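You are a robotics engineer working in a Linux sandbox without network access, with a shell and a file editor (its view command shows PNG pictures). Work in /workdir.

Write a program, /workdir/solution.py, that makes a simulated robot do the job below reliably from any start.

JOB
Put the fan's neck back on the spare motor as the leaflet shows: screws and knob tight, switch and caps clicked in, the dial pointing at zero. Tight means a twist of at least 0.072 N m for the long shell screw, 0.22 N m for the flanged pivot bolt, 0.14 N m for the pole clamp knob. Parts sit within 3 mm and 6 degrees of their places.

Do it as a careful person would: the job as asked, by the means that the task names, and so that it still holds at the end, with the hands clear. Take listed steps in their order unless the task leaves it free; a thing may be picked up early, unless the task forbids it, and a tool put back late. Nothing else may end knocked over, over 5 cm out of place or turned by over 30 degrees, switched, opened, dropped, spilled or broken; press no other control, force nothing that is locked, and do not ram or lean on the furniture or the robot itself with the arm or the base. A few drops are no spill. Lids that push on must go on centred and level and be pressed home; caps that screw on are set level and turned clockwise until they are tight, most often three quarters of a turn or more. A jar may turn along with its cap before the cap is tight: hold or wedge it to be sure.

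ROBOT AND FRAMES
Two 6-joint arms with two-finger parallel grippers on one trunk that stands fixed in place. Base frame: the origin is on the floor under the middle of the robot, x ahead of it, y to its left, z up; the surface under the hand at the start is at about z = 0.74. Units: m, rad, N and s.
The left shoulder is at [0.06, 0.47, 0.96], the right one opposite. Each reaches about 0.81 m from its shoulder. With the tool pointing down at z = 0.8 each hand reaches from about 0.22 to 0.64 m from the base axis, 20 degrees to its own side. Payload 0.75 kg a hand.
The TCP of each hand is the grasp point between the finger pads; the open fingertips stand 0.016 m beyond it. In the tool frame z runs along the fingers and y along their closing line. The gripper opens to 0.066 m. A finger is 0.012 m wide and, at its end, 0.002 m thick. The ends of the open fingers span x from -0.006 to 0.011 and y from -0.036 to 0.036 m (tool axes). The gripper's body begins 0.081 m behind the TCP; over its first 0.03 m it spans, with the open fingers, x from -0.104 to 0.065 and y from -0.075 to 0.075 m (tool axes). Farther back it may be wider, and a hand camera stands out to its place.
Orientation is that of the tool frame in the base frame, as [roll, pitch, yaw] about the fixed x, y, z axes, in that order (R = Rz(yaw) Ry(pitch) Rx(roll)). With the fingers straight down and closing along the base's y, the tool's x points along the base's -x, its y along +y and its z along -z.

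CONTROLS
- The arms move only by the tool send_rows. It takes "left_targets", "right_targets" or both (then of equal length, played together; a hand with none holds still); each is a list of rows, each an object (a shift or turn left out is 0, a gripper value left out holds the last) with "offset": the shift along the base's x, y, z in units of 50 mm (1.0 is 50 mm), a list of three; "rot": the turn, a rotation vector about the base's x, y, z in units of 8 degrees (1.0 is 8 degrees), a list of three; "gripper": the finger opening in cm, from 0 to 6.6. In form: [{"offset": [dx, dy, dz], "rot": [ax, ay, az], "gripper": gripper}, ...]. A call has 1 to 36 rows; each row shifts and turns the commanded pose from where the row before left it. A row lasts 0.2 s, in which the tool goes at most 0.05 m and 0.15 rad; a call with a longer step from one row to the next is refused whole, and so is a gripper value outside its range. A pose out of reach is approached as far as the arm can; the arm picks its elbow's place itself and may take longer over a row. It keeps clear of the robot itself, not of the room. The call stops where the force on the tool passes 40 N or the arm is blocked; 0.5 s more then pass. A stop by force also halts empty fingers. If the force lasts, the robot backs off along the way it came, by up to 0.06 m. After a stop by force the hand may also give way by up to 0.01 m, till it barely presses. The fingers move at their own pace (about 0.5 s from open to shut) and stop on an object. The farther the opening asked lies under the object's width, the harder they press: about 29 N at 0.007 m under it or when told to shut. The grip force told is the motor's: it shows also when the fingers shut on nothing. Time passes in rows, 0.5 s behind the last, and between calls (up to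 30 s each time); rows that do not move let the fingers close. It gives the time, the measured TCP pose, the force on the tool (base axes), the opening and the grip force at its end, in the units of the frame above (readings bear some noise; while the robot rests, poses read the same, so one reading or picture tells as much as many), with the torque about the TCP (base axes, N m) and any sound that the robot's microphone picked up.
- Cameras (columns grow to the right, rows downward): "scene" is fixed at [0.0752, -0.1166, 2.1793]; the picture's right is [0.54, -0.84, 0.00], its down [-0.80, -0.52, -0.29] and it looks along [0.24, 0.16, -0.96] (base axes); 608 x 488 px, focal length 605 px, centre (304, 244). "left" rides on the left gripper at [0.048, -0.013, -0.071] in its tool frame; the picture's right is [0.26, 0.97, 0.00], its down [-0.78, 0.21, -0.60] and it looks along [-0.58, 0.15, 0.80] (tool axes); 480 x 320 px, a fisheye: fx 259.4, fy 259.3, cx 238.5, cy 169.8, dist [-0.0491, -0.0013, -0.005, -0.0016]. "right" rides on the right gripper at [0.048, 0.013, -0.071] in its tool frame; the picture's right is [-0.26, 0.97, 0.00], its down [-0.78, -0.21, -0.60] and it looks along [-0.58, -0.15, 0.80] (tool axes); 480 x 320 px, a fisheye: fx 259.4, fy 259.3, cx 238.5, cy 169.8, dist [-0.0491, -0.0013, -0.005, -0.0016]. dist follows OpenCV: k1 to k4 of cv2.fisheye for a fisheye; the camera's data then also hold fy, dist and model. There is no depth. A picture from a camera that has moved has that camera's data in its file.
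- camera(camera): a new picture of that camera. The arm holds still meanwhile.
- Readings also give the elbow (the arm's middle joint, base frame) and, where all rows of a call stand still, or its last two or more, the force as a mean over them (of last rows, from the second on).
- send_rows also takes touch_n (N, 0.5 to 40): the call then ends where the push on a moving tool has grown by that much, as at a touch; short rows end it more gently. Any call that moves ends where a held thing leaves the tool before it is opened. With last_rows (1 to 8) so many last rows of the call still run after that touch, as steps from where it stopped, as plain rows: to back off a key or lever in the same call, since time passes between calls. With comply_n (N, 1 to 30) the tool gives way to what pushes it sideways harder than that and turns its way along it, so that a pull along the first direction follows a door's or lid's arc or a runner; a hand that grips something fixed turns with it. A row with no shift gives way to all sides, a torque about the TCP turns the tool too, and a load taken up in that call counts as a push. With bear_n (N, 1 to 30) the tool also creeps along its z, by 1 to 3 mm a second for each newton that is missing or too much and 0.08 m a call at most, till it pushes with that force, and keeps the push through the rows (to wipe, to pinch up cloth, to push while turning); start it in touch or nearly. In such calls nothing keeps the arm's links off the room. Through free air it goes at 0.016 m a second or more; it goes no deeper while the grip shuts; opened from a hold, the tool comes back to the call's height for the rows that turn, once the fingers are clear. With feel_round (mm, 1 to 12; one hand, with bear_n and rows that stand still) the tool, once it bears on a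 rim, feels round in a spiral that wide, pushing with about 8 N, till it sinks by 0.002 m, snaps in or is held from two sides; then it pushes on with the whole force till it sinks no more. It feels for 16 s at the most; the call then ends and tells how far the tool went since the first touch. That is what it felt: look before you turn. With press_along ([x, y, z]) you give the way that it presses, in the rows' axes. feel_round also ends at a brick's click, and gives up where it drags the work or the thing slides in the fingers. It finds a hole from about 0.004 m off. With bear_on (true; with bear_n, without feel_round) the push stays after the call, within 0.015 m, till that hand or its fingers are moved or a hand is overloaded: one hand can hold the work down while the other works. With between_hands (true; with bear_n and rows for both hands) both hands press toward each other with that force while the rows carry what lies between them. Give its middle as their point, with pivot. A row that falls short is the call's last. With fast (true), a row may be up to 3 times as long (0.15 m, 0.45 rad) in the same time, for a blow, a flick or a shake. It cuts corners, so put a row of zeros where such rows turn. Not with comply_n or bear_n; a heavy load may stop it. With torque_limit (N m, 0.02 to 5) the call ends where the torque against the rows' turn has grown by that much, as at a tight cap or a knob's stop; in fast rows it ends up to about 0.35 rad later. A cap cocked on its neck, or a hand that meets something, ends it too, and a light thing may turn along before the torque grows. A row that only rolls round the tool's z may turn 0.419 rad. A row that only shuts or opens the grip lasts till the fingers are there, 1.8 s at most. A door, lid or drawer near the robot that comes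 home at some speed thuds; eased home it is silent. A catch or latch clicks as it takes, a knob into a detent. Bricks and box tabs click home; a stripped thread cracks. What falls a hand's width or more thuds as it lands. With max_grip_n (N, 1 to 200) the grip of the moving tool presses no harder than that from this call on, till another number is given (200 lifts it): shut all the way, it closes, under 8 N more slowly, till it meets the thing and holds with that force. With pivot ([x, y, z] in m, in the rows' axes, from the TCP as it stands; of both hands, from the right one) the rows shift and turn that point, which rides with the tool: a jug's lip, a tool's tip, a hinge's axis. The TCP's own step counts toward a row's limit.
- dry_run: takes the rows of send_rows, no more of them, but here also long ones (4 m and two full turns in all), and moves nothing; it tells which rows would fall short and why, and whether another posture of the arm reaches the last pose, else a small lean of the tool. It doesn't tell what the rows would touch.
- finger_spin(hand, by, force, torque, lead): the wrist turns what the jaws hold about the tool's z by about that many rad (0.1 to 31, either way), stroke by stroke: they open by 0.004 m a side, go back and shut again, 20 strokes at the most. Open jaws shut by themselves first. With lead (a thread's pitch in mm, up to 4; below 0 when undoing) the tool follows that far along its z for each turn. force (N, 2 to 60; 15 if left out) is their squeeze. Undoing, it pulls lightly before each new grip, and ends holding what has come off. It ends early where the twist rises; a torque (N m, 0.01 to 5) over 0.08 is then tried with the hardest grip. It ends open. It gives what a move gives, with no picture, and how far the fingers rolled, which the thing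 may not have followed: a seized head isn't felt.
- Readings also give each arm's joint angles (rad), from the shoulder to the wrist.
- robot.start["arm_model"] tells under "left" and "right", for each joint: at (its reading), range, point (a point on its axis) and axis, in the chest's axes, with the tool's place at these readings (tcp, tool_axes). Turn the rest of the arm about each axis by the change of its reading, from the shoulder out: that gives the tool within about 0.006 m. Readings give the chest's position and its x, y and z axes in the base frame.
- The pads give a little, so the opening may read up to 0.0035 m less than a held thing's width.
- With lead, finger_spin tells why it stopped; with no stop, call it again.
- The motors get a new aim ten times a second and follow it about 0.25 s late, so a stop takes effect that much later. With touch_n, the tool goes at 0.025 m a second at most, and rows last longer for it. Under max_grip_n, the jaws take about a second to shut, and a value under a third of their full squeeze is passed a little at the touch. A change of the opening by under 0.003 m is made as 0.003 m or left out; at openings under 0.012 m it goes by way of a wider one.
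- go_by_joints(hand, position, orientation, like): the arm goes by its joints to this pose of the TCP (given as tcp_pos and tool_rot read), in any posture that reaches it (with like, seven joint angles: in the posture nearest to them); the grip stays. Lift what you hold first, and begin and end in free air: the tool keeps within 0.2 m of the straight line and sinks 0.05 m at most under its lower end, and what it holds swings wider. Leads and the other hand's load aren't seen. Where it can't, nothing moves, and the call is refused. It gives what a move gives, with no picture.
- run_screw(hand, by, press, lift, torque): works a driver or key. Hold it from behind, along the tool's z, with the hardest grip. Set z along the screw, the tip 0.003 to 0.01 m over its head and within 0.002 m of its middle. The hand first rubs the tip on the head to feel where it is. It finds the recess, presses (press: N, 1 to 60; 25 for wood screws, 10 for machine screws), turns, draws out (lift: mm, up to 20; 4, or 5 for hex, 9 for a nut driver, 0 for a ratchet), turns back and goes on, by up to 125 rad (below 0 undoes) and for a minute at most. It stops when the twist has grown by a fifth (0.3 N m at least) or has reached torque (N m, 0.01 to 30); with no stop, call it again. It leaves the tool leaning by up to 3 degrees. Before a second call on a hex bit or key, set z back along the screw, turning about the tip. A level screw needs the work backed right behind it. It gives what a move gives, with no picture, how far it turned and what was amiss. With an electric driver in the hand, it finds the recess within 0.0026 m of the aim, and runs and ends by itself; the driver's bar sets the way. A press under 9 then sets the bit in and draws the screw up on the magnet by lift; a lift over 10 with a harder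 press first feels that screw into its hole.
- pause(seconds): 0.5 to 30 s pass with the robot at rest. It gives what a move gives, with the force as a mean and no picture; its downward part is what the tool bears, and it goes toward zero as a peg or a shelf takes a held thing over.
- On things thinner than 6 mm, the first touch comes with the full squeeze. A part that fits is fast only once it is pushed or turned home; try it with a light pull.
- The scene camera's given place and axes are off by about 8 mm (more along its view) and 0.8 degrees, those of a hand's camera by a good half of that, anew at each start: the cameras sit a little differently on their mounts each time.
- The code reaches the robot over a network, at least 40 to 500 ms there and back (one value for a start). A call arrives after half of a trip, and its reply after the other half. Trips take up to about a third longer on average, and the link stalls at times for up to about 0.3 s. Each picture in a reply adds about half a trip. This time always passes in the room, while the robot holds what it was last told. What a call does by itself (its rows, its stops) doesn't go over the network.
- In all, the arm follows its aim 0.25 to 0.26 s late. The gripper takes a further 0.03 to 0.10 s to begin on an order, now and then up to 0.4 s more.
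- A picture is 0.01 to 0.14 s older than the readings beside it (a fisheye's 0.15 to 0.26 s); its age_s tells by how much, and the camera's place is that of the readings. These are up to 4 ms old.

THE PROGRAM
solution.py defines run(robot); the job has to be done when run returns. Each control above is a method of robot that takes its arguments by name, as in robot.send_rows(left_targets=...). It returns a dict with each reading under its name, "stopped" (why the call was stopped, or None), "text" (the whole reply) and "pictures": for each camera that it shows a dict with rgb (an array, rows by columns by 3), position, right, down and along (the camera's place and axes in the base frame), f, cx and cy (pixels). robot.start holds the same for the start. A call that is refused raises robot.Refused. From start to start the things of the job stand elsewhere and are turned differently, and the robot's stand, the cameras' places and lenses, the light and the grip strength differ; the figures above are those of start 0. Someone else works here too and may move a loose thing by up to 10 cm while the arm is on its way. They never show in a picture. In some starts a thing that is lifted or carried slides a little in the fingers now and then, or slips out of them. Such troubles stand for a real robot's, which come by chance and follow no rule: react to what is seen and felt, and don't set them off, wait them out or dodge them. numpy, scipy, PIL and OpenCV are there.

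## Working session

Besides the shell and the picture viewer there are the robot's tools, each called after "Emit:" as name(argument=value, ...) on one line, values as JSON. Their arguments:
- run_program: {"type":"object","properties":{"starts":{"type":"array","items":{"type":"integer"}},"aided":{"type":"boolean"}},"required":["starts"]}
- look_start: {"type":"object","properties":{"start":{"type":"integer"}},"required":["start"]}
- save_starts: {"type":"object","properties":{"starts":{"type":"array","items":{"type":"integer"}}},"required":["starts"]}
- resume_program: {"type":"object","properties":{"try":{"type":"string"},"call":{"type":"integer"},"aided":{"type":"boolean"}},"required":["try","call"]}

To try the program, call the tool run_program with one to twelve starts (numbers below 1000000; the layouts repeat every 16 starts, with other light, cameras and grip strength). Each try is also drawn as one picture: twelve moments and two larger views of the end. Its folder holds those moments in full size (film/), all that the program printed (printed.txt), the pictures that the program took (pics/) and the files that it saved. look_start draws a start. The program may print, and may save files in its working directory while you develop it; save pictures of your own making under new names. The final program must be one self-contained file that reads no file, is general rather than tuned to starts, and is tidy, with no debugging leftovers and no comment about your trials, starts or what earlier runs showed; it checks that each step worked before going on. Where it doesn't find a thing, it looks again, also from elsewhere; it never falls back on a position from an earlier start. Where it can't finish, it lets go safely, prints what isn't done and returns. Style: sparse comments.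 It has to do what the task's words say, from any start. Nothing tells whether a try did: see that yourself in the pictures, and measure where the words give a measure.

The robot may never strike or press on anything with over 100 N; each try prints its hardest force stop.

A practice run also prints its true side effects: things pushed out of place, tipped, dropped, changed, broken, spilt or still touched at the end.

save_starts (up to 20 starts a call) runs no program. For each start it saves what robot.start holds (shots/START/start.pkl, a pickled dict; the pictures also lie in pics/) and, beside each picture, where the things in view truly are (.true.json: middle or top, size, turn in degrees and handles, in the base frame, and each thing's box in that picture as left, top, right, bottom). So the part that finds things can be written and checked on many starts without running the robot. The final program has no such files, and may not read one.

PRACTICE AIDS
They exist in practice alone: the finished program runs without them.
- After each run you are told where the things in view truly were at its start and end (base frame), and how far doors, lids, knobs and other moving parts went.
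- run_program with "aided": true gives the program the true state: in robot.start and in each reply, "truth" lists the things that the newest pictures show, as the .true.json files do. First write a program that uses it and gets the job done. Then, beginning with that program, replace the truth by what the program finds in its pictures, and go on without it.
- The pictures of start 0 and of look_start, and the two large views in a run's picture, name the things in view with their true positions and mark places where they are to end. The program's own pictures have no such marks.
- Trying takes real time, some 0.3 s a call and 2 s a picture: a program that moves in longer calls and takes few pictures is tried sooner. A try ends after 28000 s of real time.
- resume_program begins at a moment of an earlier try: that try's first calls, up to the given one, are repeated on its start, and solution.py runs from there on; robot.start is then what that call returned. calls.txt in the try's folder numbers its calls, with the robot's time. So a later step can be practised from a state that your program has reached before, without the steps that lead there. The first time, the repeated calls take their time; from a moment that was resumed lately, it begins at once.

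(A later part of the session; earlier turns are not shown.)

```bash
cd /workdir; cat src/h_search.py
```

```text
# ---------------------------------------------------------------- looking for things

HIGH_VIEWS = ((0.33, 0.20, -10, 15), (0.42, 0.36, -80, 10), (0.50, 0.22, -150, 25), (0.33, 0.06, 40, 10))
# The switch takes the dial one way round only, but its four sides look alike. Its zero is taken to be on the side that lies up,
# or if it stands, on the side that needs the least turn. Its x axis points away from that side.
AS_FOUND = np.array([0, -1, -3])


def pointing(T, pictures):
    """The dial's pose, turned so that its x axis lies along the white stripe."""
    turns = spun(2, np.arange(0, 360, 3) * DEG)
    spokes = (T @ turns @ np.array([[r * MM, 0, 23 * MM, 1] for r in (6, 8, 10, 12, 14)]).T).transpose(0, 2, 1)[..., :3]
    brightness = np.zeros(len(turns))
    for picture in pictures:
        uv = picture.project(apply(inv(picture.T), spokes)).astype("f4")
        blue = cv2.remap(picture.rgb, uv, None, cv2.INTER_LINEAR)[..., 2].astype(float)
        brightness += np.median(blue - np.maximum(np.roll(blue, 7, 0), np.roll(blue, -7, 0)), 1)
    return T @ turns[brightness.argmax()]


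def template(shape, rest):
    """Points in a resting shape, and points of free air beside it; thin limbs get more than their share."""
    step = np.clip(shape.radius / 20, 1.2 * MM, 2.5 * MM)
    corners = apply(rest, list(itertools.product(*zip(shape.low, shape.high))))
    plan = lattice(corners.min(0) - 9 * MM, corners.max(0) + 9 * MM, step) * [1, 1, 0]
    points = plan[:, :, None] + np.arange(step / 2, corners[:, 2].max(), step)[:, None] * EZ
    solid = shape.distance(apply(inv(rest), points)) < 0
    aside = ndimage.distance_transform_edt(~solid.any(2))[..., None] * step
    beside = (aside > 3.5 * MM) & (ndimage.distance_transform_edt(~solid) * step < 7.5 * MM)
    bulk = ndimage.gaussian_filter(solid * 1.0, 4 * MM / step)
    order = np.random.default_rng(0).exponential(size=solid.shape) * np.where(solid, bulk, 1)
    return [points[where][order[where].argsort()[:int(4000 * shape.radius)]] for where in (solid, beside)]


@functools.cache
def templates(part):
    rests = [pose(apply(rest, part.shape.middle) * [-1, -1, 0]) @ rest for rest in part.rests]
    return [(rest, template(part.shape, rest)) for rest in rests]


class Volume:
    """Voxels over the table, with the share to which pictures show something there, its redness and its brightness."""

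    STEP, LEVELS = 2.5 * MM, 30

    def __init__(self, ground, pictures, wood, things):
        self.ground, self.views = ground, []
        for picture in pictures:
            depth = picture.depth_map(wood, things)
            _, bare, far = picture.pixels(ground[::4, ::4].reshape(-1, 3), depth)
            if len(far) > 30:
                self.views.append((picture, depth, picture.tints(bare)))
        rough = self.sample(ground[::2, ::2, None] + np.array([3, 10, 20])[:, None] * MM * EZ)[..., 0].max(-1)
        rough = cv2.resize(rough, None, fx=2, fy=2)[:ground.shape[0], :ground.shape[1]]
        near = ndimage.distance_transform_edt(rough < 0.2) * self.STEP + (ground[..., 2] > TABLE + 47 * MM)
        self.places = np.c_[np.argwhere(near < 10 * MM), ((ground[near < 10 * MM, 2] - TABLE) / self.STEP).round().astype(int)]
        feet = ground[near < 16 * MM] * [1, 1, 0] + TABLE * EZ
        self.voxels = np.zeros((*ground.shape[:2], self.LEVELS, 3), "f4")
        self.voxels[near < 16 * MM] = self.sample(feet[:, None] + (np.arange(self.LEVELS)[:, None] + 0.5) * self.STEP * EZ, 0.4)

    def sample(self, points, unseen=0.0):
        flat = points.reshape(-1, 3)
        sums, weights = np.zeros((len(flat), 3), "f4"), np.full(len(flat), 0.03, "f4")
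        sums[:, 0] = weights * (1 - unseen) ** 2
        for picture, depth, tints in self.views:
            ids, pixels, far = picture.pixels(flat, depth)
            values, weight = tints[pixels], np.minimum(0.22 / far, 1) ** 3
            values[:, 0] = (1 - values[:, 0]) ** 2
            sums[ids] += values * weight[:, None]
            weights[ids] += weight
        sums /= weights[:, None]
        sums[:, 0] = 1 - np.sqrt(sums[:, 0])
        return sums.reshape(points.shape)

    def merits(self, part, points):
        """For each place, how well a template laid there agrees with what shows."""
        strides = np.array([self.voxels.shape[1] * self.LEVELS, self.LEVELS, 1])
        voxels, places = self.voxels.reshape(-1, 3), (self.places @ strides)[:, None]
        inner, outer = (np.floor(p / self.STEP + [0.5, 0.5, 0]).astype(int) @ strides for p in points)
        first = voxels.take(places + inner[:16], 0, mode="clip").mean(1)
        merits = 1 / (1 + (((first[:, 1:] - part.colour) / [0.3, 1.5]) ** 2).sum(1) ** 2)
        likely = merits * first[:, 0] > 0.15
        inside, outside = (voxels.take(3 * (places[likely] + offsets), mode="clip").mean(1) for offsets in (inner, outer))
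        merits[likely] *= inside - outside
        return merits * likely

    def guesses(self, part, count):
        """The likeliest poses of a part in each way that it can rest, each with its template."""
        for rest, points in templates(part) if len(self.places) else ():
            fold = part.fold if abs(rest[2, 2]) > 0.99 else 1
            yaws = np.arange(0, 360 / fold, 15 if part.shape.radius < 0.05 else 6)
            merits = np.array([self.merits(part, [apply(turn(EZ, yaw), p) for p in points]) for yaw in yaws])
            least = max(0.1, 0.35 * merits.max())
            for _ in range(count):
                i, j = np.unravel_index(merits.argmax(), merits.shape)
                near = np.linalg.norm(self.places[:, :2] - self.places[j, :2], axis=1) * self.STEP < max(part.shape.radius, 22 * MM)
                for opposite in range(1 + (fold == 1)):
                    if opposite:
                        i, j = np.unravel_index((merits * near * (np.abs(wrap(yaws - yaws[i])) > 70)[:, None]).argmax(), merits.shape)
                    if merits[i, j] > least:
                        yield pose(self.ground[tuple(self.places[j, :2])]) @ turn(EZ, yaws[i]) @ rest, [apply(inv(rest), p) for p in points]
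                merits[:, near] = 0

    def showing(self, point, count=4):
        """The pictures that show a point from nearest."""
        found = [p for p, depth, _ in self.views if len(p.pixels(point[None], depth)[0])]
        return sorted(found, key=lambda p: norm(p.T[:3, 3] - point))[:count]


class Search(Hands):
    def register(self, arm, pictures):
        """Finds the cradle in an arm's first pictures and calibrates the arm on it; tells whether they agree."""
        if self.bench.T is None:
            guesses = [pose(p) for p in lattice((0.43, -0.02), (0.56, 0.41), 0.06).reshape(-1, 3)]
        else:
            guesses = [self.bench.T @ shift(x, y) for x, y in ((0, 0), (30, 0), (-30, 0), (0, 30), (0, -30))]
        for yaw in (0, -12, 12, -24, 24):
            fits = [(arm.compare(p, self.bench.shape, T @ turn(EZ, yaw), [], **WIDE_SEARCH), p) for p in pictures for T in guesses]
            fit, best = max(fits, key=lambda found: (found[0].score - 0.2) * found[0].count ** 0.5)
            note("register", fit.score, fit.count, np.array(sorted([f.score * 100 for f, _ in fits if f.count > 100])[::-1]))
            if fit.score > 0.3 and fit.count > 150:
                break
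        else:
            return False
        first = self.bench.T is None
        if first:
            self.bench.T = pose([*fit.T[:2, 3], TABLE]) @ turn(EZ, heading(fit.T[:3, 0]))
        agreed = arm.learn(best, self.bench.T, fit) + sum(self.sight_bench(p) for p in pictures if p is not best)
        for _ in range(3 * first):
            self.bench.T = arm.recentre() @ self.bench.T
        self.driver.T = self.bench.T @ DRIVER_HOLE
        return agreed >= 3

    def volume(self, pictures, low, high):
        return Volume(self.floor(lattice(low, high, Volume.STEP)), pictures, (self.wood, self.bench.T), self.things())

    def find_leaflet(self, pictures):
        """Slides the leaflet's foot about till it covers no wood and has wood before and beside it."""
        rough, self.leaflet.T = self.leaflet.T, None
        low = rough[:2, 3] - (0.2, 0.32)
        volume = self.volume(pictures, low, low + (0.36, 0.5))
        covered = volume.sample(volume.ground, 0.5)[..., 0]
        guesses = np.array([rough @ shift(x, y) @ turn(EZ, a) for x in range(-10, 150, 6) for y in range(-50, 70, 10) for a in range(-16, 17, 2)])
        merits = 0
        for sign, x, y in ((1, -90, -202), (-1, -103, -218)):
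            points = np.vstack([line((x, y, 0), (x, 100, 0), 8), line((x, y, 0), (0, y, 0), 8)])[:, :3]
            cells = ((guesses[:, :2, :3] @ points.T + guesses[:, :2, 3:] - low[:, None]) / Volume.STEP).transpose(1, 0, 2)
            merits = merits + sign * ndimage.map_coordinates(covered, cells, order=0, cval=0.5).mean(1)
        note("leaflet", merits.max())
        self.leaflet.T, self.leaflet.sure = guesses[merits.argmax()] if merits.max() > 0.3 else rough, True

    def identify(self, parts, volume):
        """Gives each of the parts the pose that the pictures bear out best, if any."""
        found = []
        for part in parts:
            guesses = list(volume.guesses(part, 3 + 12 // len(parts) if part.shape.radius < 0.05 else 3))
            if part is self.parts["knob"]:
                guesses += [(self.bench.T @ KNOB_HOLE @ turn(EZ, a), template(part.shape, np.eye(4))) for a in (0, 22)]
            for T, (inner, outer) in guesses:
                views = volume.showing(apply(T, part.shape.middle) + 8 * MM * EZ)
                if part is self.parts["dial"]:
                    T = pointing(T, views)
                fit = Fit(part.shape, T, part.doubt(T, (2.5, 2.5, 0.7), (0.7, 0.7, 10)), views, self.things(), (2, 1))
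                if fit.count > 90 and fit.score > 0.17:
                    filled = volume.sample(apply(fit.T, np.vstack([inner, outer])), 0.4)[:, 0]
                    merit = filled[:len(inner)].mean() - filled[len(inner):].mean()
                    found.append(((fit.score - 0.12) * fit.count ** 0.3 + 2 * merit, part, fit, views))
        note("found", found)
        for worth, part, fit, views in sorted(found, key=lambda f: -f[0]):
            if part.T is None and worth > 1.25 and not self.clashes(part, fit.T):
                leaning = Fit(part.shape, fit.T, part.doubt(fit.T, (1.5, 1.5, 2.5), (12, 12, 5)), views, self.things(), (2, 1, 1))
                part.T, part.sure = part.facing(leaning.T if leaning.score > 1.2 * fit.score else fit.T, AS_FOUND), worth > 2.1

    def locate(self, pictures, low, high):
        """Looks in a patch of the table for all parts that have no pose: the big ones first, the faint steel ones last."""
        for wanted in ((WHITE,), (BLACK, GREY, RED, BROWN, ORANGE), (STEEL,)):
            parts, before = [], None
            while parts != before:
                before, parts = parts, [p for p in self.parts.values() if p.T is None and p.colour in wanted]
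                if parts and parts != before:
                    self.identify(parts, self.volume(pictures, low, high))

    def find_screws(self, pictures, least):
        """Looks for the screws in their rack."""
        for key, hole in SCREW_HOLES.items():
            part, T = self.parts[key], self.bench.T @ hole
            if part.T is None:
                nearest = sorted(pictures, key=lambda p: -len(p.visible(part.shape, T, self.things())))[:4]
                fit = Fit(part.shape, T, part.doubt(T, 0.7, 0.5), nearest, self.things(), (2, 1))
                note("rack", fit.score, fit.count)
                if fit.score >= least:
                    part.T, part.sure = T, fit.score > 0.25

    def clashes(self, part, T):
        """Whether a part at that pose would share its place with another."""
        def covers(a, A, b, B):
            gap = apply(inv(A) @ B, b.middle) - a.middle
            return norm(gap) < 12 * MM or (np.abs(gap) < 0.4 * (a.high - a.low)).all()

        others = [(p.shape, p.T) for p in self.parts.values() if p.T is not None and p.shape.radius < 0.05]
        return any(covers(part.shape, T, *other) or covers(*other, part.shape, T) for other in others)

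    def floor(self, points):
        """The points, moved up or down onto the table or the fixture that stands there."""
        local = apply(inv(self.bench.T), points.reshape(-1, 3)) * [1, 1, 0]
        origin = local.mean(0) + 8 * EZ
        rays = unit(local - origin)
        depth = np.minimum(self.bench.shape.hit(origin, rays), -8 / rays[:, 2])
        return apply(self.bench.T, origin + rays * depth[:, None]).reshape(points.shape)

    def viewpoints(self, low, high, count=220):
        """Pairs of an arm and joint values from which its camera can safely look down on a patch."""
        found = []
        for arm in self.free_arms():
            draws = self.random.uniform([*low - 0.06, TABLE + 0.08, -np.pi, -0.5, -0.45], [*high + 0.03, TABLE + 0.25, np.pi, 0.8, 0.45], (3000, 6))
            tools = spun(2, draws[:, 3]) @ spun(1, draws[:, 4]) @ spun(0, draws[:, 5]) @ DOWN
            tools[:, :3, 3] = draws[:, :3]
            q = arm.joints(tools)
            q = q[arm.allows(q) & (arm.stretch(q) < REACH - 15 * MM) & (np.abs(q[:, 5]) < 2.6) & (np.abs(q[:, 3]) < 1)][:2 * count]
            if len(q):
                found += [(arm, v) for v in q[self.clearance(arm, q, WIDEST, self.things(), enough=30 * MM) > 29 * MM][:count]]
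        return found

    def coverage(self, arm, q, cells, sharp):
        """How well a picture from there would show each of the cells: fully from the distance `sharp` or nearer."""
        picture = copy.copy(arm.lens)
        picture.q, picture.width, picture.blockers = q, WIDEST, []
        arm.place(picture)
        X, rays = apply(inv(picture.T), cells), cells - picture.T[:3, 3]
        distance = np.linalg.norm(X, axis=1)
        worth = np.minimum((sharp / distance) ** 2, 1) * -rays[:, 2] / distance * picture.inside(picture.project(X), 20) * (distance < 0.42)
        ids = np.flatnonzero(worth)
        for aside in (-6 * MM, 6 * MM):
            worth[ids] *= ~picture.hidden(X[ids] + aside * EX, self.things(self.leaflet))
        return worth

    def tour(self, cells, need, count, sharp):
        """Takes pictures that between them show the cells in need, and lessens the need by what they show."""
        pool = self.viewpoints(cells[need > 0, :2].min(0), cells[need > 0, :2].max(0))
        worths = np.array([self.coverage(arm, q, cells, sharp) for arm, q in pool])
        eyes = np.array([arm.eye(q)[:3, 3] for arm, q in pool])
        chosen, fresh, pictures = [], np.ones(len(pool)), []
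        for _ in range(min(count, len(pool))):
            best = int(((worths @ need + 1e-6) * fresh).argmax())
            chosen.append(pool[best])
            need *= 1 - 0.7 * worths[best]
            fresh = np.minimum(fresh, np.linalg.norm(eyes - eyes[best], axis=1) / 0.1)
        while chosen:
            chosen.sort(key=lambda view: (view[0] is not self.busy, np.abs(view[1] - view[0].q) @ [3, 3, 3, 1, 1, 1]))
            arm, q = chosen.pop(0)
            try:
                self.go(arm, arm.true(q), WIDEST)
            except Trouble as trouble:
                note("TROUBLE", trouble)
            pictures.append(self.look(arm))
        for picture in pictures:
            picture.arm.place(picture)
        return pictures

    def patch(self, middle, size):
        """The corners of a square about a point, cut to the part of the table where things can lie, and cells on it."""
        corners = apply(self.bench.T, np.array([[TOP[0][0], -620, 0], [230, 540, 0]]) * MM)[:, :2]
        middle = np.clip(middle[:2], *corners)
        low, high = np.clip([middle - size, middle + size], *corners)
        cells = self.floor(lattice(low, high, 0.01 + 0.01 * min(size, 0.6))).reshape(-1, 3)
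        return low, high, cells[cells[:, 2] < TABLE + 47 * MM] + 8 * MM * EZ

    def seek(self, wanted, middle, size, count, pictures=()):
        """Looks over a patch till the wanted parts are found, then more closely at whatever else shows there."""
        low, high, cells = self.patch(middle, size)
        need = np.exp(-(np.linalg.norm(cells - middle, axis=1) / size) ** 2)
        pictures = [*pictures, *self.tour(cells, need, count, 0.25)]
        if not self.leaflet.sure:
            self.find_leaflet(pictures)
        for again in (True, True, False):
            for picture in pictures:
                picture.arm.place(picture)
            self.find_screws(pictures, 0 if again else 0.2)
            self.locate(pictures, low, high)
            doubtful = [part for part in wanted if part.T is None or not part.sure]
            if not again or not doubtful:
                break
            if all(part.T is not None for part in doubtful):
                spots = np.array([apply(part.T, part.shape.middle) + 5 * MM * EZ for part in doubtful])
                pictures += self.tour(spots, np.ones(len(spots)), 1 + len(spots), 0.14)
                for part in doubtful:
                    part.T = None
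                self.find_screws(pictures, 0.2)
                self.locate(pictures, low, high)
                if all(part.T is not None for part in doubtful):
                    break
            unexplained = self.volume(pictures, low, high).voxels[..., 0].max(2)
            index = ((cells[:, :2] - low) / Volume.STEP).T
            need += ndimage.map_coordinates(ndimage.maximum_filter(unexplained, 5), index, order=0) > 0.45
            pictures += self.tour(cells, need, 2 + count // 3, 0.18)
        return all(part.T is not None for part in wanted)

    def regain(self, part):
        """Finds a part that has been moved or dropped, and checks on its loose neighbours."""
        middle = apply(self.bench.T if part.T is None else part.T, part.shape.middle)
        for size, count in ((0.14, 3), (0.3, 6), (1.2, 14)):
            low, high, _ = self.patch(middle, size)
            before = {p: p.T for p in self.parts.values()
                      if p is part or p.T is not None and not p.fitted and np.all((p.T[:2, 3] > low + 0.03) & (p.T[:2, 3] < high - 0.03))}
            for p in before:
                p.T = None
            found = self.seek([part], middle, size, count)
            for p, T in before.items():
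                p.T = T if p.T is None else p.facing(p.T, AS_FOUND if T is None else T[:3, 0])
            if found:
                return
        raise Trouble(f"the {part.name} can't be found")

    def survey(self):
        """Calibrates both arms on the cradle and finds all parts."""
        for arm in self.arms:
            arm.jump(self.parked(arm))
        pictures = self.calibrate(self.arms[0], 1) + self.calibrate(self.arms[1], -1)
        self.leaflet.T = self.bench.T @ shift(140, 340)
        self.seek(list(self.parts.values()), apply(self.bench.T, [-0.08, -0.15, 0]), 0.75, 14, pictures)

    def calibrate(self, arm, side):
        known = self.bench.T
        for aside in (0, -0.05, 0.05):
            pictures = []
            for x, y, yaw, lean in HIGH_VIEWS:
                self.go(arm, pose([x, side * (y + aside), TABLE + 0.28]) @ turn(EZ, side * yaw + 400 * aside) @ turn(EY, lean) @ DOWN, WIDEST)
                pictures.append(arm.picture())
                note("fingers", arm.sight_fingers(pictures[-1]).score)
            for picture in pictures:
                arm.place(picture)
            if self.register(arm, pictures):
                return pictures
            arm.forget()
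            self.bench.T = known
        raise Trouble("the cradle with the motor can't be found")
```

```bash
cd /workdir; cat src/f_room.py; cat dev/mk.py; cat dev/m_job.py
```

```text
# ---------------------------------------------------------------- finding a way

FAR = 40 * MM


def lattice(low, high, step):
    """Points on the table, rows along x and columns along y."""
    x, y = np.meshgrid(np.arange(low[0], high[0], step), np.arange(low[1], high[1], step), indexing="ij")
    return np.stack([x, y, np.full(x.shape, TABLE)], -1)


Take = collections.namedtuple("Take", "cost arm grip tool opening", defaults=[None] * 4)


class Room:
    """What stands where, and which moves keep clear of it."""

    def __init__(self, robot):
        self.robot = robot
        self.arms = [Arm(robot, "left"), Arm(robot, "right")]
        fixtures = cradle_shape() + stands_shape()
        self.wood = fixtures + Shape([box(*TOP, (-20, 0))])
        self.bench = Thing(fixtures + motor_shape() + surroundings_shape())
        self.leaflet = Thing(leaflet_shape())
        self.trunk = Thing(Shape([box((-150, 182), 1260, (700, 832))]), np.eye(4))
        self.parts = make_parts()
        self.driver = Part("screwdriver", driver_shape(), 4, None, pinch(109, 27), (95,))
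        self.hand, self.busy = hand_shape(), self.arms[0]
        self.random = np.random.default_rng(0)

    def things(self, *but):
        """All that stands round the busy hand, among it the other hand if that holds something out."""
        but += (self.busy.held,)
        found = [(p.shape, p.T) for p in (self.bench, self.leaflet, self.trunk, self.driver, *self.parts.values()) if p.T is not None and p not in but]
        return found + [(self.hand, arm.tool) for arm in self.arms if arm.held is not None and arm is not self.busy]

    def free_arms(self):
        return [arm for arm in self.arms if arm.held is None]

    def distance(self, points, things, limit=FAR):
        """From points to the nearest of the things, up to a limit."""
        flat = points.reshape(-1, 3)
        out = np.full(len(flat), limit)
        for shape, T in things:
            ids = np.flatnonzero(((flat - apply(T, shape.middle)) ** 2).sum(1) < (shape.radius + limit) ** 2)
            local = apply(inv(T), flat[ids])
            close = (local.max(0, initial=-9) > shape.lows - limit) & (local.min(0, initial=9) < shape.highs + limit)
            for i in np.flatnonzero(close.all(1)):
                near = ((local > shape.lows[i] - limit) & (local < shape.highs[i] + limit)).all(1)
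                if near.any():
                    out[ids[near]] = np.minimum(out[ids[near]], shape.solids[i].distance(local[near]))
        return out.reshape(points.shape[:-1])

    def clearance(self, arm, q, opening, things, load=None, enough=10 * MM):
        """The least room to spare around the hand, the forearm and a load, for a stack of joint values."""
        elbow, wrist, tool = (arm.base(arm.errors) @ T for T in arm.chain(q + arm.errors[6:12]))
        local = HAND[:, :3] + HAND[:, 3:4] * EY * (np.zeros(len(q)) + opening)[:, None, None]
        local[..., 1] *= -np.sign(arm.shoulder[1])
        needs = HAND[:, 4]
        if load is not None:
            local, needs = np.concatenate([local, np.tile(load, (len(q), 1, 1))], 1), np.r_[needs, np.zeros(len(load))]
        points = local @ tool[:, :3, :3].transpose(0, 2, 1) + tool[:, None, :3, 3]
        forearm = wrist[:, None, :3, 3] + np.linspace(0, 0.7, 7)[:, None] * (elbow - wrist)[:, None, :3, 3]
        points, needs = np.concatenate([points, forearm], 1), np.r_[needs, np.linspace(41, 52, 7) * MM]
        spare = np.minimum((points[..., 2] - TABLE - needs + 4 * np.maximum(points[..., 2] - TABLE - needs, 0)).min(1), enough)
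        for group in (needs < 11 * MM, needs >= 11 * MM):
            gaps = self.distance(points[:, group], things, needs[group].max() + enough) - needs[group]
            spare = np.minimum(spare, gaps.min(1))
        return spare

    def effort(self, arm, tools, openings, things, sloping=14, least=0.0):
        """A cost for each tool pose; infinite where the hand can't come down to it or its jaws slope too much."""
        cost = np.full(len(tools), np.inf)
        tilt, slope = np.arccos(np.clip(-tools[:, 2, 2], -1, 1)) / DEG, np.abs(tools[:, 2, 1]) / (sloping * DEG)
        ids = np.flatnonzero((tilt < 63) & (slope < 1))
        q, above = arm.joints(tools[ids]), arm.joints(lifted(tools[ids], 35 * MM))
        stretch = np.maximum(arm.stretch(q), arm.stretch(above))
        cost[ids] = ((tilt[ids] / 32) ** 2 + 5 * slope[ids] ** 2 + 0.03 * q[:, 5] ** 2 + np.exp((0.2 - q[:, 4]) / 0.12)
                     + 2 * np.exp((stretch - REACH) / (8 * MM)))
        ok = arm.allows(q) & arm.allows(above) & (np.abs(q[:, 5]) < 2.9) & (stretch < REACH - 3 * MM)
        for joints, weight in ((q, 0.6), (above, 0.4)):
            if ok.any():
                spare = self.clearance(arm, joints[ok], (np.zeros(len(tools)) + openings)[ids[ok]], things, enough=5 * MM)
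                cost[ids[ok]] += weight * (1 - spare / (5 * MM)) ** 2 + np.minimum(spare / MM, 0) ** 2
                ok[ok] = spare >= least
        cost[ids[~ok]] = np.inf
        return cost

    def grip_costs(self, part, poses, things, slack=9 * MM):
        """For each arm and each of a part's grips the least cost over equivalent poses, and the tool pose that has it."""
        tools, openings = poses[:, None] @ part.grips, np.tile(part.widths, len(poses)) + slack
        cost = np.array([self.effort(arm, np.concatenate(tools), openings, things).reshape(len(poses), -1) for arm in self.arms])
        return cost.min(1) + part.dislikes / 2, tools[cost.argmin(1), range(len(part.grips))]

    def snatch_costs(self, arm, part, pads, grips, changes, things):
        """Costs, tool poses and openings for grips that are skewed, sloped, pitched and shifted by shares of what they bear."""
        skews, slopes, widths = changes[:, 0] * part.askews[grips] * DEG, changes[:, 1] * 30 * DEG, part.widths[grips]
        headings, aslant = np.arctan2(pads[:, 1, 1], pads[:, 0, 1]), np.arccos(np.cos(skews) * np.cos(slopes))
        tools = spun(2, headings + skews) @ spun(1, slopes) @ spun(2, -headings) @ pads @ spun(1, changes[:, 2] * 6 * DEG)
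        tools[:, :3, 3] = pads[:, :3, 3] + (tools[:, :3, 0] * changes[:, 3:4] + tools[:, :3, 2] * changes[:, 4:]) * widths[:, None] / 4
        tools, openings = tools @ pose(-PAD), np.minimum((widths + 14 * MM * np.sin(aslant)) / np.cos(aslant) + 7 * MM, WIDEST)
        cost = self.effort(arm, tools, openings, [*things, (part.shape, part.T)], 32, -15 * MM)
        ok = np.isfinite(cost)
        cost += part.dislikes[grips] + (skews / 0.45) ** 2 + 2 * (changes[:, 3:] ** 2).sum(1)
        cost[ok] += (5 * MM / part.bite(tools[ok], widths[ok])) ** 2
        ok = cost < cost.min() + 5
        if ok.any():
            cost[ok] += np.minimum((self.clearance(arm, arm.joints(tools[ok]), widths[ok], things, enough=1 * MM) / MM - 1) ** 2, 5)
        return cost, tools, openings

    def snatch(self, part, things, rounds=9):
        """The cheapest way found to take a part, be it askew or off its middle, which will do for moving it to a better place."""
        pads, best = (part.T @ part.turns)[:, None] @ part.grips @ pose(PAD), Take(25)
        upright = np.argwhere((pads[..., 2, 2] < -0.4) & (np.abs(pads[..., 2, 1]) < 0.14 + np.abs(pads[..., 2, 1]).min(0)))
        for arm in sorted(self.free_arms(), key=lambda arm: norm(arm.shoulder - part.T[:3, 3])) if len(upright) else ():
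            picks, changes = upright[:0], np.zeros((0, 5))
            for tries in range(rounds):
                if best.cost < 1.5 + 0.4 * tries:
                    break
                varied = np.repeat(changes, 20, 0) + self.random.normal(0, 0.12, (20 * len(changes), 5))
                picks = np.vstack([np.repeat(picks, 20, 0), self.random.choice(upright, 1500 if len(picks) or not tries else 20000)])
                changes = np.vstack([np.clip(varied, -1, 1), self.random.uniform(-1, 1, (len(picks) - len(varied), 5)) ** (1 if tries else 3)])
                cost, tools, openings = self.snatch_costs(arm, part, pads[tuple(picks.T)], picks[:, 1], changes, things)
                if cost.min() < best.cost:
                    best = Take(cost.min(), arm, *(values[cost.argmin()] for values in (picks[:, 1], tools, openings)))
                kept = cost.argsort()[:min(np.isfinite(cost).sum(), 25)]
                picks, changes = picks[kept], changes[kept]
        return best if best.arm else Take(np.inf)

    def stops(self, part, seats, things, sides=(0, 0.07, -0.07, 0.22, -0.2)):
        """Ways to set a part down at roomy places: the equivalent poses, their grips' costs, and the cost from there to a seat."""
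        front = apply(self.bench.T, EX * TOP[0][0] * MM)[0]
        points = lattice((max(front + 0.05, 0.26), -0.36), (0.48, 0.55), 0.01).reshape(-1, 3)
        room = self.distance(points + np.array([3, 60])[:, None, None] * MM * EZ, things, part.shape.radius + 32 * MM).min(0)
        stays = [(stay, 5 * abs(stay[2, 2] - part.resting(stay)[2, 2])) for stay in part.stays]
        if not any(np.allclose(part.resting(part.T), stay) for stay in part.stays):
            stays.append((part.resting(part.T), 2))
        stops, dislikes = [], []
        for side in sides:
            spot = points[(5 * room - np.hypot(points[:, 0] - 0.32, points[:, 1] - side)).argmax()]
            room = room - (np.linalg.norm(points - spot, axis=1) < 0.045)
            for stay, dislike in stays:
                for yaw in np.arange(0, 360 / (part.fold if abs(stay[2, 2]) > 0.99 else 1), 45):
                    T = turn(EZ, yaw) @ stay
                    stops.append(pose(spot - apply(T, part.shape.middle) * [1, 1, 0]) @ T @ part.turns)
                    dislikes.append(1 + dislike)
        there = np.array([self.grip_costs(part, poses, things)[0] for poses in stops])
        onward = self.grip_costs(part, seats, self.things(part), 4 * MM)[0]
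        for _ in range(3):
            remaining = (there + onward).min((1, 2)) + dislikes
            onward = np.minimum(onward, (there + remaining[:, None, None]).min(0))
        return np.array(stops), there, remaining

    def route(self, part, seats):
        """How to take a part on its cheapest way to a seat, and the stops if it has to be set down between."""
        things, stops = self.things(part), None
        first, tools = self.grip_costs(part, part.T @ part.turns, things)
        total = first + self.grip_costs(part, seats, things, 4 * MM)[0]
        if total.min() > 1.5:
            stops = _, there, remaining = self.stops(part, seats, things)
            via = first + (there + remaining[:, None, None]).min(0)
            moved = remaining[[part.resting(T) is part.resting(part.T) for T in stops[0][:, 0]]].min() + 2
            if moved < min(via.min(), total.min()):
                take = self.snatch(part, things)
                if take.cost + moved < min(via.min(), total.min()):
                    return take, stops
            total, stops = (via, stops) if via.min() < total.min() else (total, None)
        side, grip = np.unravel_index(total.argmin(), total.shape)
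        return Take(first[side, grip] if np.isfinite(total.min()) else np.inf, self.arms[side], grip,
                    tools[side, grip], part.widths[grip] + 7 * MM), stops

    def way(self, arm, goal, width):
        """A path to joint values over and round whatever stands between."""
        load, things = None if arm.held is None else apply(arm.grasp, arm.held.points), self.things()
        ends = self.clearance(arm, np.array([arm.q, goal]), width, things, load, 25 * MM)
        ways = []
        for swing, rise in itertools.product((0, 0.3, -0.3), (0, 0.06, 0.12, 0.2, 0.3, 0.45, 0.6)):
            stops = [arm.q, *(np.clip(q + rise * np.array([swing, -1, 0, 0, 1, 0]), *arm.limits) for q in (arm.q, goal) if rise), goal]
            path = sum((arm.paced(a, b) for a, b in zip(stops, stops[1:])), [])
            fine = np.vstack([np.linspace(a, b, 2, endpoint=False) for a, b in zip([arm.q, *path], path)])
            gone = np.r_[0, np.cumsum(np.abs(np.diff(fine, axis=0)) @ [0.5, 0.5, 0.35, 0.2, 0.2, 0.1])]
            wanted = np.minimum(np.minimum(ends[0] + gone / 5, ends[1] + (gone[-1] - gone) / 5), 25 * MM) - 3 * MM
            spare = self.clearance(arm, fine, width, things, load, 25 * MM)
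            if spare.min() > min(ends.min(), 0) - 3 * MM:
                if (spare > wanted).all():
                    return path
                ways.append(((spare - wanted / 2).min() + spare.min(), path))
        if not ways:
            raise Trouble("there is no clear way")
        return max(ways, key=lambda way: way[0])[1]

    def travel(self, arm, goal, opening=None):
        self.busy = arm
        if opening is not None and opening < arm.width - 8 * MM:
            arm.grip(opening)
        arm.follow(self.way(arm, goal, max(arm.width, opening or 0)), opening, free=False)
        arm.nudge(np.zeros(6))
# mk.py main.py "dict(...)"  -> development build ; mk.py final -> plain build
import sys,glob,re
src=re.sub(r'~(?=-?\d)','',''.join(open(f).read() for f in sorted(glob.glob('/workdir/src/[a-y]_*.py'))))
R=lambda f:open('/workdir/dev/'+f).read()
open('/workdir/solution.py','w').write("import os\nos.environ['OPENBLAS_NUM_THREADS']='1'\n"+src+R('aid.py')+R('hooks.py')+'CFG=%s\n'%sys.argv[2]+R(sys.argv[1]))
def main(job):
    if not CFG.get('state'):
        job.survey()
        for k,p in job.parts.items(): say('seen',k,p.sure,'MISSING' if p.T is None else off_truth(p,p.T))
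    if CFG.get('first'): exec(CFG['first'],globals(),dict(job=job))
    for key in CFG.get('steps',list(SEATS)):
        snapshot(key)
        try:
            if key in CFG.get('exp',()):
                if not job.parts[key].fitted: job.persist(key,job.advance)
                snapshot('turn_'+key); globals()['exp_'+key](job)
            else: job.fit_part(key)
        except Exception as e:
            say('FAILED',key,e if isinstance(e,Trouble) else traceback.format_exc()); print('FAILED',key,str(e)[:80])
            if any(a.held is job.driver for a in job.arms): break
            try: job.withdraw(job.busy)
            except Exception as e: say('no withdraw',e)
            if key in('lower','upper'): break
        if SPY.truth: say('RESULT',key,off_truth(job.parts[key],job.seat_of(key)))
    job.clear_hands()
def exp_screw2(job):
    if job.arms[0].held is None:
        for k in('screw1','screw2'): job.persist(k,job.twirl); snapshot('twirled')
        job.wield_driver(); snapshot('wield')
    for k in('screw1','screw2'): job.persist(k,job.drive)
    snapshot('stow'); job.stow_driver()
```

```bash
cd /workdir; cat dev/L; cat dev/ed.py; W=150 dev/L 035_start99 "turn_bolt" "STEP bush" | head -90
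```

```text
#!/bin/bash
# L run from to [exclude]
sed -n "/${2:-.}/,/${3:-STEP end}/p" /workdir/runs/$1/log.txt | sed 's/.*Fz-\?[0-9]*;//' | grep -v "${4:-settled}" | cut -c1-${W:-170}
import re
def sub(f,a,b,cnt=1):
    f='/workdir/'+(f if '/' in f else __import__('glob').glob('/workdir/src/'+f+'_*')[0][9:]); s=open(f).read(); assert a in s,('missing',a[:60]); open(f,'w').write(s.replace(a,b) if cnt==0 else s.replace(a,b,cnt))
def put(f,name,text):
    """Replaces the def/class of that name (at the indentation of text)."""
    f='/workdir/'+(f if '/' in f else __import__('glob').glob('/workdir/src/'+f+'_*')[0][9:]); s=open(f).read()
    m=re.search(r'^( *)(def|class) %s\b.*\n(?:(?:\1 .*)?\n)*'%name,s,re.M); assert m,name
    old=m.group(0); tail=old[len(old.rstrip('\n')):]
    open(f,'w').write(s[:m.start()]+(text.strip('\n')+tail if text.strip() else '')+s[m.end():])
822 1124s STEP turn_bolt real 1615 cpu 71
831 1134s stroke q5 -2.74 w 9.2 Fz -0 0.8,0.3,4.9 tw 0.02 [0.46, 0.28, 0.817] -48.00
838 1146s stroke q5 -2.73 w 0.0 Fz 0 0.3,-0.0,5.3 tw 0.02 [0.46, 0.28, 0.816] 33.00
849 1156s stroke q5 -2.73 w 9.7 Fz 0 0.1,0.4,2.1 tw 0.01 [0.46, 0.28, 0.816] 34.00
855 1167s stroke q5 -2.73 w 9.2 Fz -0 1.1,-0.0,2.1 tw -0.00 [0.46, 0.28, 0.815] 95.00
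863 1180s stroke q5 -2.74 w 9.2 Fz 0 0.6,0.2,0.8 tw -0.01 [0.46, 0.28, 0.814] 158.00
869 1192s stroke q5 -2.73 w 9.7 Fz 0 0.7,0.3,0.5 tw 0.03 [0.46, 0.28, 0.813] -146.00
877 1205s stroke q5 -2.74 w 9.2 Fz 1 0.6,0.4,-0.8 tw 0.03 [0.46, 0.28, 0.812] -63.00
883 1216s stroke q5 -2.73 w 9.2 Fz -0 0.5,0.4,-1.3 tw 0.04 [0.46, 0.28, 0.812] -4.00
891 1229s stroke q5 -2.74 w 9.0 Fz 0 0.9,0.1,-2.5 tw 0.05 [0.46, 0.28, 0.811] 57.00
896 1238s STEP drive_bolt real 1755 cpu 71
901 1249s refine screwdriver n 270 score 0.64 moved -0.0,-0.8,-0.4 -0.1,0.1,-0.1 est-true -0.4,-3.2,0.7 tilt 1/85 yaw 13/90.0
903 1252s gripped 0.8,0.5,-0.3 rot -0.2,-0.3,-0.0 F -7.7,-3.7,4.5 w 25.4 z 117.0
915 1261s grasp screwdriver n 358 score 0.68 moved -0.2,-0.1,0.5 0.0,-0.7,-1.2 est-true -0.5,-2.0,1.6 tilt 1/86 yaw 11/86.0
918 1266s grasp screwdriver n 363 score 0.61 moved -0.1,0.1,-0.4 -0.2,-0.2,-0.6 est-true 2.7,-3.2,0.7 tilt 1/86 yaw 38/113.0
921 1271s refine screwdriver n 330 score 0.58 moved 1.3,-1.1,-2.4 -0.1,0.1,-2.0 est-true 3.0,-3.3,-0.7 tilt 1/86 yaw 36/115.0
923 1275s gripped 0.1,-0.1,-0.9 rot -0.1,0.2,-0.1 F -0.4,1.3,3.5 w 29.6 z 216.4
926 1277s grasp screwdriver n 395 score 0.58 moved 0.6,-0.9,0.6 -0.3,-0.0,-0.0 est-true 3.6,-4.2,1.9 tilt 0/86 yaw 36/115.0
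931 1289s grasp screwdriver n 397 score 0.56 moved -0.1,0.1,0.1 0.1,0.1,-0.2 est-true 1.9,5.5,0.2 tilt 0/87 yaw 161/-117.0
931 1289s refine pivot bolt n 88 score 0.67 moved -0.1,1.0,-0.0 -0.0,-0.0,-0.0 est-true -0.1,1.0,-0.1 tilt 0/0 yaw 1/-20.0
934 1292s grasp screwdriver n 399 score 0.58 moved -0.0,0.0,0.0 0.0,0.0,0.1 est-true 1.7,4.6,0.7 tilt 1/87 yaw 161/-104.0
934 1292s refine pivot bolt n 90 score 0.61 moved -0.2,0.1,-0.0 -0.0,-0.0,-0.0 est-true -0.2,0.1,-0.1 tilt 0/0 yaw 1/-20.0
941 1298s stroke q5 -1.79 w 29.6 Fz 8 -0.0,0.5,-3.0 tw 0.01 [0.46, 0.28, 0.811] -19.00 0 0 151
947 1302s stroke q5 -1.31 w 29.6 Fz 11 0.8,0.7,-2.7 tw 0.46 [0.46, 0.28, 0.811] -42.00 0 29 40 46 40 48 46 44
956 1309s grasp screwdriver n 397 score 0.55 moved -0.2,-0.2,-0.0 -0.2,0.3,0.2 est-true 3.8,4.4,-0.0 tilt 2/87 yaw 136/-110.0
959 1315s grasp screwdriver n 398 score 0.65 moved -0.1,-0.0,-0.0 -0.0,0.1,0.1 est-true 3.4,-4.5,0.5 tilt 1/85 yaw 38/114.0
962 1320s refine screwdriver n 320 score 0.57 moved -0.4,0.5,0.4 -0.1,-0.2,2.1 est-true 2.0,-3.0,0.9 tilt 1/86 yaw 40/113.0
964 1322s gripped -0.4,0.5,-0.6 rot -0.2,-0.3,-0.1 F -4.2,-6.6,3.5 w 25.8 z 174.8
967 1326s grasp screwdriver n 359 score 0.50 moved 0.0,-0.5,-0.8 0.0,0.0,-0.8 est-true 2.0,-3.4,2.1 tilt 1/86 yaw 39/111.0
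972 1335s grasp screwdriver n 362 score 0.66 moved -0.1,-0.0,-0.1 0.2,0.1,-1.0 est-true 0.8,-2.8,1.9 tilt 0/87 yaw 11/95.0
977 1341s gripped -0.2,-0.3,66.8 rot -0.1,-0.1,0.2 F -2.0,-1.9,-1.4 w 25.4 z 183.9
986 1353s inserted -0.3,-0.7,1.0 rot -0.1,-0.2,0.4 F 1.7,0.2,2.9 w 25.4 z 118.1
989 1356s refine screwdriver n 268 score 0.66 moved 1.1,2.8,0.5 -1.2,1.3,-1.6 est-true -0.0,-2.3,0.6 tilt 2/88 yaw 11/122.0
989 1356s RESULT bolt est-true 0.0,0.0,-0.0 tilt 0/0 yaw 1/-42.0
989 1356s STEP bush real 1943 cpu 75
```

```bash
cd /workdir; cat dev/hooks.py; grep -n "def bolt_shape" -A8 src/b_shapes.py; grep -n "def screw_shape" -A6 src/b_shapes.py; grep -n "def knob_shape" -A8 src/b_shapes.py
```

```text
import pickle,time,os,traceback,re
np.set_printoptions(linewidth=220,suppress=True,precision=1)
cv2.setNumThreads(1)
class Spy:
    def __init__(s,r,n=0): s.r=r; s.start=r.start; s.Refused=r.Refused; s.n=n; s.last=r.start; s.truth=r.start.get('truth'); s.f=open('calls.pkl','wb'); pickle.dump((n,'start',{},r.start),s.f)
    def merge(s,new):
        if new: s.truth=[t for t in s.truth or [] if t['name'] not in [u['name'] for u in new]]+list(new)
    def __getattr__(s,name):
        if name.startswith('__'): raise AttributeError(name)
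        def call(**k):
            if time.time()-T0>CFG.get('limit',2400) or s.n-CFG.get('mark',s.n)>CFG.get('calls',260): raise SystemExit('limit')
            r=getattr(s.r,name)(**k); s.n+=1; s.merge(r.get('truth'))
            pickle.dump((s.n,name,k,{a:b for a,b in r.items() if a!='truth' or name=='camera'}),s.f)
            if 'clock' in r:
                s.last=r; t=[l for l in r['text'].split('\n') if l and not re.match(r'(head pan|left_|right_|chest|clock|truth|stops so|left joints allow|right joints allow)',l)]
                if t: say('TEXT',*t)
            return r
        return call
LOGF=None; SPY=None; JOB=None; T0=time.time()
def fmt(v): return ','.join('%.1f'%x for x in np.ravel(v))
def say(*w):
    print(SPY.n,'%.0fs'%SPY.last['clock'],*[fmt(x) if isinstance(x,np.ndarray) else '%.2f'%x if isinstance(x,float) else x for x in w],file=LOGF,flush=True)
def crop(p,part,T,name,others=()):
    X=apply(inv(p.T)@T,part.shape.middle[None]); k=min(6,150/(max(part.shape.radius*1.1,0.03)/norm(X)*260)); c=p.project(X)[0]
    M=np.array([[-k,0,150+k*c[0]],[0,-k,150+k*c[1]]]); im=cv2.warpAffine(p.rgb[:,:,::-1].copy(),M,(300,300),flags=cv2.INTER_CUBIC); E=p.visible(part.shape,T,list(others),3)
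    for q in (p.trace(E,T)[0]@M[:,:2].T+M[:,2] if len(E) else ()): cv2.circle(im,tuple(np.round(q*8).astype(int)),5,(255,255,0),-1,cv2.LINE_AA,3)
    cv2.putText(im,'%d %s'%(SPY.n,name),(3,14),0,0.5,(0,255,0),1); cv2.imwrite('ov/%04d_%s.jpg'%(SPY.n,name.replace(' ','_')),im)
def true_of(part):
    if not SPY.truth: return None
    if part is JOB.driver: return [t for t in SPY.truth if 'driver' in t['name']]
    key=[k for k,p in JOB.parts.items() if p is part][0]; c=[t for t in SPY.truth if NAMES.get(t['name'],'screw' if 'shell screw' in t['name'] else '')==key.rstrip('12')]
    return c
def off_truth(part,T):
    c=true_of(part)
    if not c: return ''
    m=apply(true_bench(SPY.truth)@inv(JOB.bench.T)@T,part.shape.middle); t=min(c,key=lambda t:norm(m-t['centre']))
    return 'est-true %s tilt %.0f/%s yaw %.0f/%s'%(fmt((m-t['centre'])*1000),angle(T[:3,2],EZ),t['tilt'],heading(T[:3,0]),t['yaw'])
def note(what,*a):
    if what in('refine','grasp'):
        part,pics,fit=a[:3]; T=a[3] if len(a)>3 else part.T; m=part.shape.middle
        say(what,part.name,'n',fit.count,'score',fit.score,'moved',(apply(fit.T,m)-apply(T,m))*1000,rotvec(fit.T[:3,:3]@T[:3,:3].T)/DEG,off_truth(part,fit.T),*a[4:])
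        crop(pics[-1],part,fit.T,what+' '+part.name,JOB.things(part))
    elif what in('settled','gripped','sink','press','inserted'):
        arm,T,pt=a; d=apply(arm.tool,pt)-apply(T,pt); j=arm.jacobian(arm.q,pt)[:3,1]
        if what=='settled': d[:2]-=j[:2]/j[2]*d[2]
        if what in('sink','press'): return print('   %s %s Fz%.0f;'%(what[0],fmt(d*1000) if what=='sink' else '%.1f'%((arm.tool[2,3]-TABLE)*1000),arm.force[2]),end='',file=LOGF)
        say(what,d*1000,'rot',rotvec(arm.tool[:3,:3]@T[:3,:3].T)/DEG,'F',arm.force,'w %.1f z %.1f'%(arm.width*1000,(arm.tool[2,3]-TABLE)*1000))
    elif what=='shot': CFG.get('extra') and crop(a[0].picture(),a[1],a[1].T,'shot '+a[1].name,JOB.things(a[1]))
    elif what in('found','fingers','screw'): pass
    elif what=='route':
        part,take,stops=a; say(what,part.name,float(take.cost),*([take.arm.side,'via' if stops else 'direct','tilt %.0f slope %.0f w %.0f open %.0f'%(angle(take.tool[:3,2],-EZ),take.tool[2,1]/DEG,part.widths[take.grip]*1e3,take.opening*1e3)] if take.arm else []))
    elif what=='key': CFG['key']=a[0]
    elif what=='snapshot': snapshot(a[0])
    elif what=='stroke':
        arm,pt=a[:2]; a=(0,*a); key=CFG['key']; part=JOB.parts[key]; c=true_of(part); t=min(c,key=lambda t:norm((true_bench(SPY.truth)@inv(JOB.bench.T)@part.T)[:3,3]-t['centre'])) if c else {}
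        say(what,'q5 %.2f w %.1f Fz %.0f'%(arm.q[5],arm.width*1000,arm.force[2]),(apply(arm.tool,pt)-apply(JOB.seat_of(key),EZ*SEATS[key].thread.head))*1000,'tw %.2f'%arm.twist(),t.get('centre'),t.get('yaw'),*[' '.join('%d'%round(x) for x in v) for v in a[3:]])
    elif what=='picture':
        arm=a[0]
        if CFG.get('extra') and arm.held is not None:
            p=arm.picture(); crop(p,arm.held,arm.tool@arm.grasp,'at '+arm.held.name,JOB.things()); say('held',off_truth(arm.held,arm.tool@arm.grasp))
    else: say(what,*a)
ARMKEYS=('errors','doubt','sightings','aim','way','lag','grasp')
def snapshot(key):
    J=JOB; pickle.dump(dict(n=SPY.n,start=SPY.start,truth=SPY.truth,bench=J.bench.T,driver=J.driver.T,memo=(J.meeting,J.collar_grip,{k:p.wound for k,p in J.parts.items()}),leaflet=J.leaflet.T,busy=J.arms.index(J.busy or J.arms[0]),parts={k:(p.T,p.sure,p.fitted) for k,p in J.parts.items()},arms=[{k:getattr(a,k) for k in ARMKEYS} for a in J.arms],held=[[k for k,p in dict(J.parts,driver=J.driver).items() if p is a.held] for a in J.arms]),open('state_%s.pkl'%key,'wb'))
    CFG['mark']=SPY.n; say('STEP',key,'real %.0f cpu %.0f'%(time.time()-T0,time.process_time()))
def _locked(old):
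    import fcntl,ctypes
    def new(self,pictures,*a):
        with open('/tmp/locate%d.lock'%(os.getpid()%2),'w') as f:
            fcntl.flock(f,fcntl.LOCK_EX); r=old(self,pictures,*a)
            for p in (pictures if isinstance(pictures,list) else a[0]): p.maps={}
            ctypes.CDLL(None).malloc_trim(0); return r
    return new
for _n in('locate','register'): setattr(Search,_n,_locked(getattr(Search,_n)))
def begin(robot):
    global LOGF,SPY,JOB
    CFG.update(CFG.get('by',{}).get(int(os.getcwd().split('start')[-1].split('_')[0]),{}))
    os.makedirs('ov',exist_ok=True); LOGF=open('log.txt','w'); SPY=Spy(robot)
    if CFG.get('state'):
        S=pickle.load(open('/workdir/runs/%s/state_%s.pkl'%CFG['state'],'rb')); SPY.start=S['start']; SPY.n=S['n']; SPY.truth=S.get('truth'); SPY.merge(robot.start.get('truth'))
    JOB=Job(SPY)
    if CFG.get('state'):
        JOB.bench.T=S['bench']; JOB.driver.T=S.get('driver',JOB.bench.T@DRIVER_HOLE)
        JOB.leaflet.T,JOB.leaflet.sure,JOB.busy=S['leaflet'],True,JOB.arms[S['busy']]
        for k,v in S['parts'].items(): JOB.parts[k].T,JOB.parts[k].sure,JOB.parts[k].fitted=v
        for a,d in zip(JOB.arms,S['arms']): a.__dict__.update(d); a.read(robot.start)
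        for a,h in zip(JOB.arms,S['held']): a.held=dict(JOB.parts,driver=JOB.driver)[h[0]] if h else None
        if len(S.get('memo') or ())==3:
            JOB.meeting,JOB.collar_grip,w=S['memo']
            for k in w: JOB.parts[k].wound=w[k]
    return JOB
def run(robot):
    job=begin(robot)
    try: main(job)
    except (Exception,SystemExit): say(traceback.format_exc()); print(traceback.format_exc()[-200:])
    snapshot('end'); SPY.f.close()
142:def bolt_shape():
143-    return Shape([tube(2.3, 0, 23.8), tube(10.4, 23.8, 25.3), tube(4.7, 25.3, 29.3)])
144-
145-
146-def knob_shape():
147-    neck, under, top = 11.0, 16.2, 26.2
148-    marks = [outline([turn(EZ, 22.5 * i)[:3, 0] * (13.8, 15.9)[i % 2] + z * EZ for i in range(16)]) for z in (under, top)]
149-    return Shape([tube(2.4, 0, neck), tube(5.4, neck, under), tube(13.4, under, top, drawn=False)], marks)
150-
152:def screw_shape():
153-    neck, head = 40.0, 4.4
154-    return Shape([tube(2.4, 0, neck), Lathe([(0, neck), (head, neck), (head, 42.9), (3.5, 43.9), (0, 43.9)])])
155-
156-
157-def ring_shape():
158-    return Shape([tube(18.8, 0, 8.1, 8.9)])
146:def knob_shape():
147-    neck, under, top = 11.0, 16.2, 26.2
148-    marks = [outline([turn(EZ, 22.5 * i)[:3, 0] * (13.8, 15.9)[i % 2] + z * EZ for i in range(16)]) for z in (under, top)]
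149-    return Shape([tube(2.4, 0, neck), tube(5.4, neck, under), tube(13.4, under, top, drawn=False)], marks)
150-
151-
152-def screw_shape():
153-    neck, head = 40.0, 4.4
154-    return Shape([tube(2.4, 0, neck), Lathe([(0, neck), (head, neck), (head, 42.9), (3.5, 43.9), (0, 43.9)])])
```

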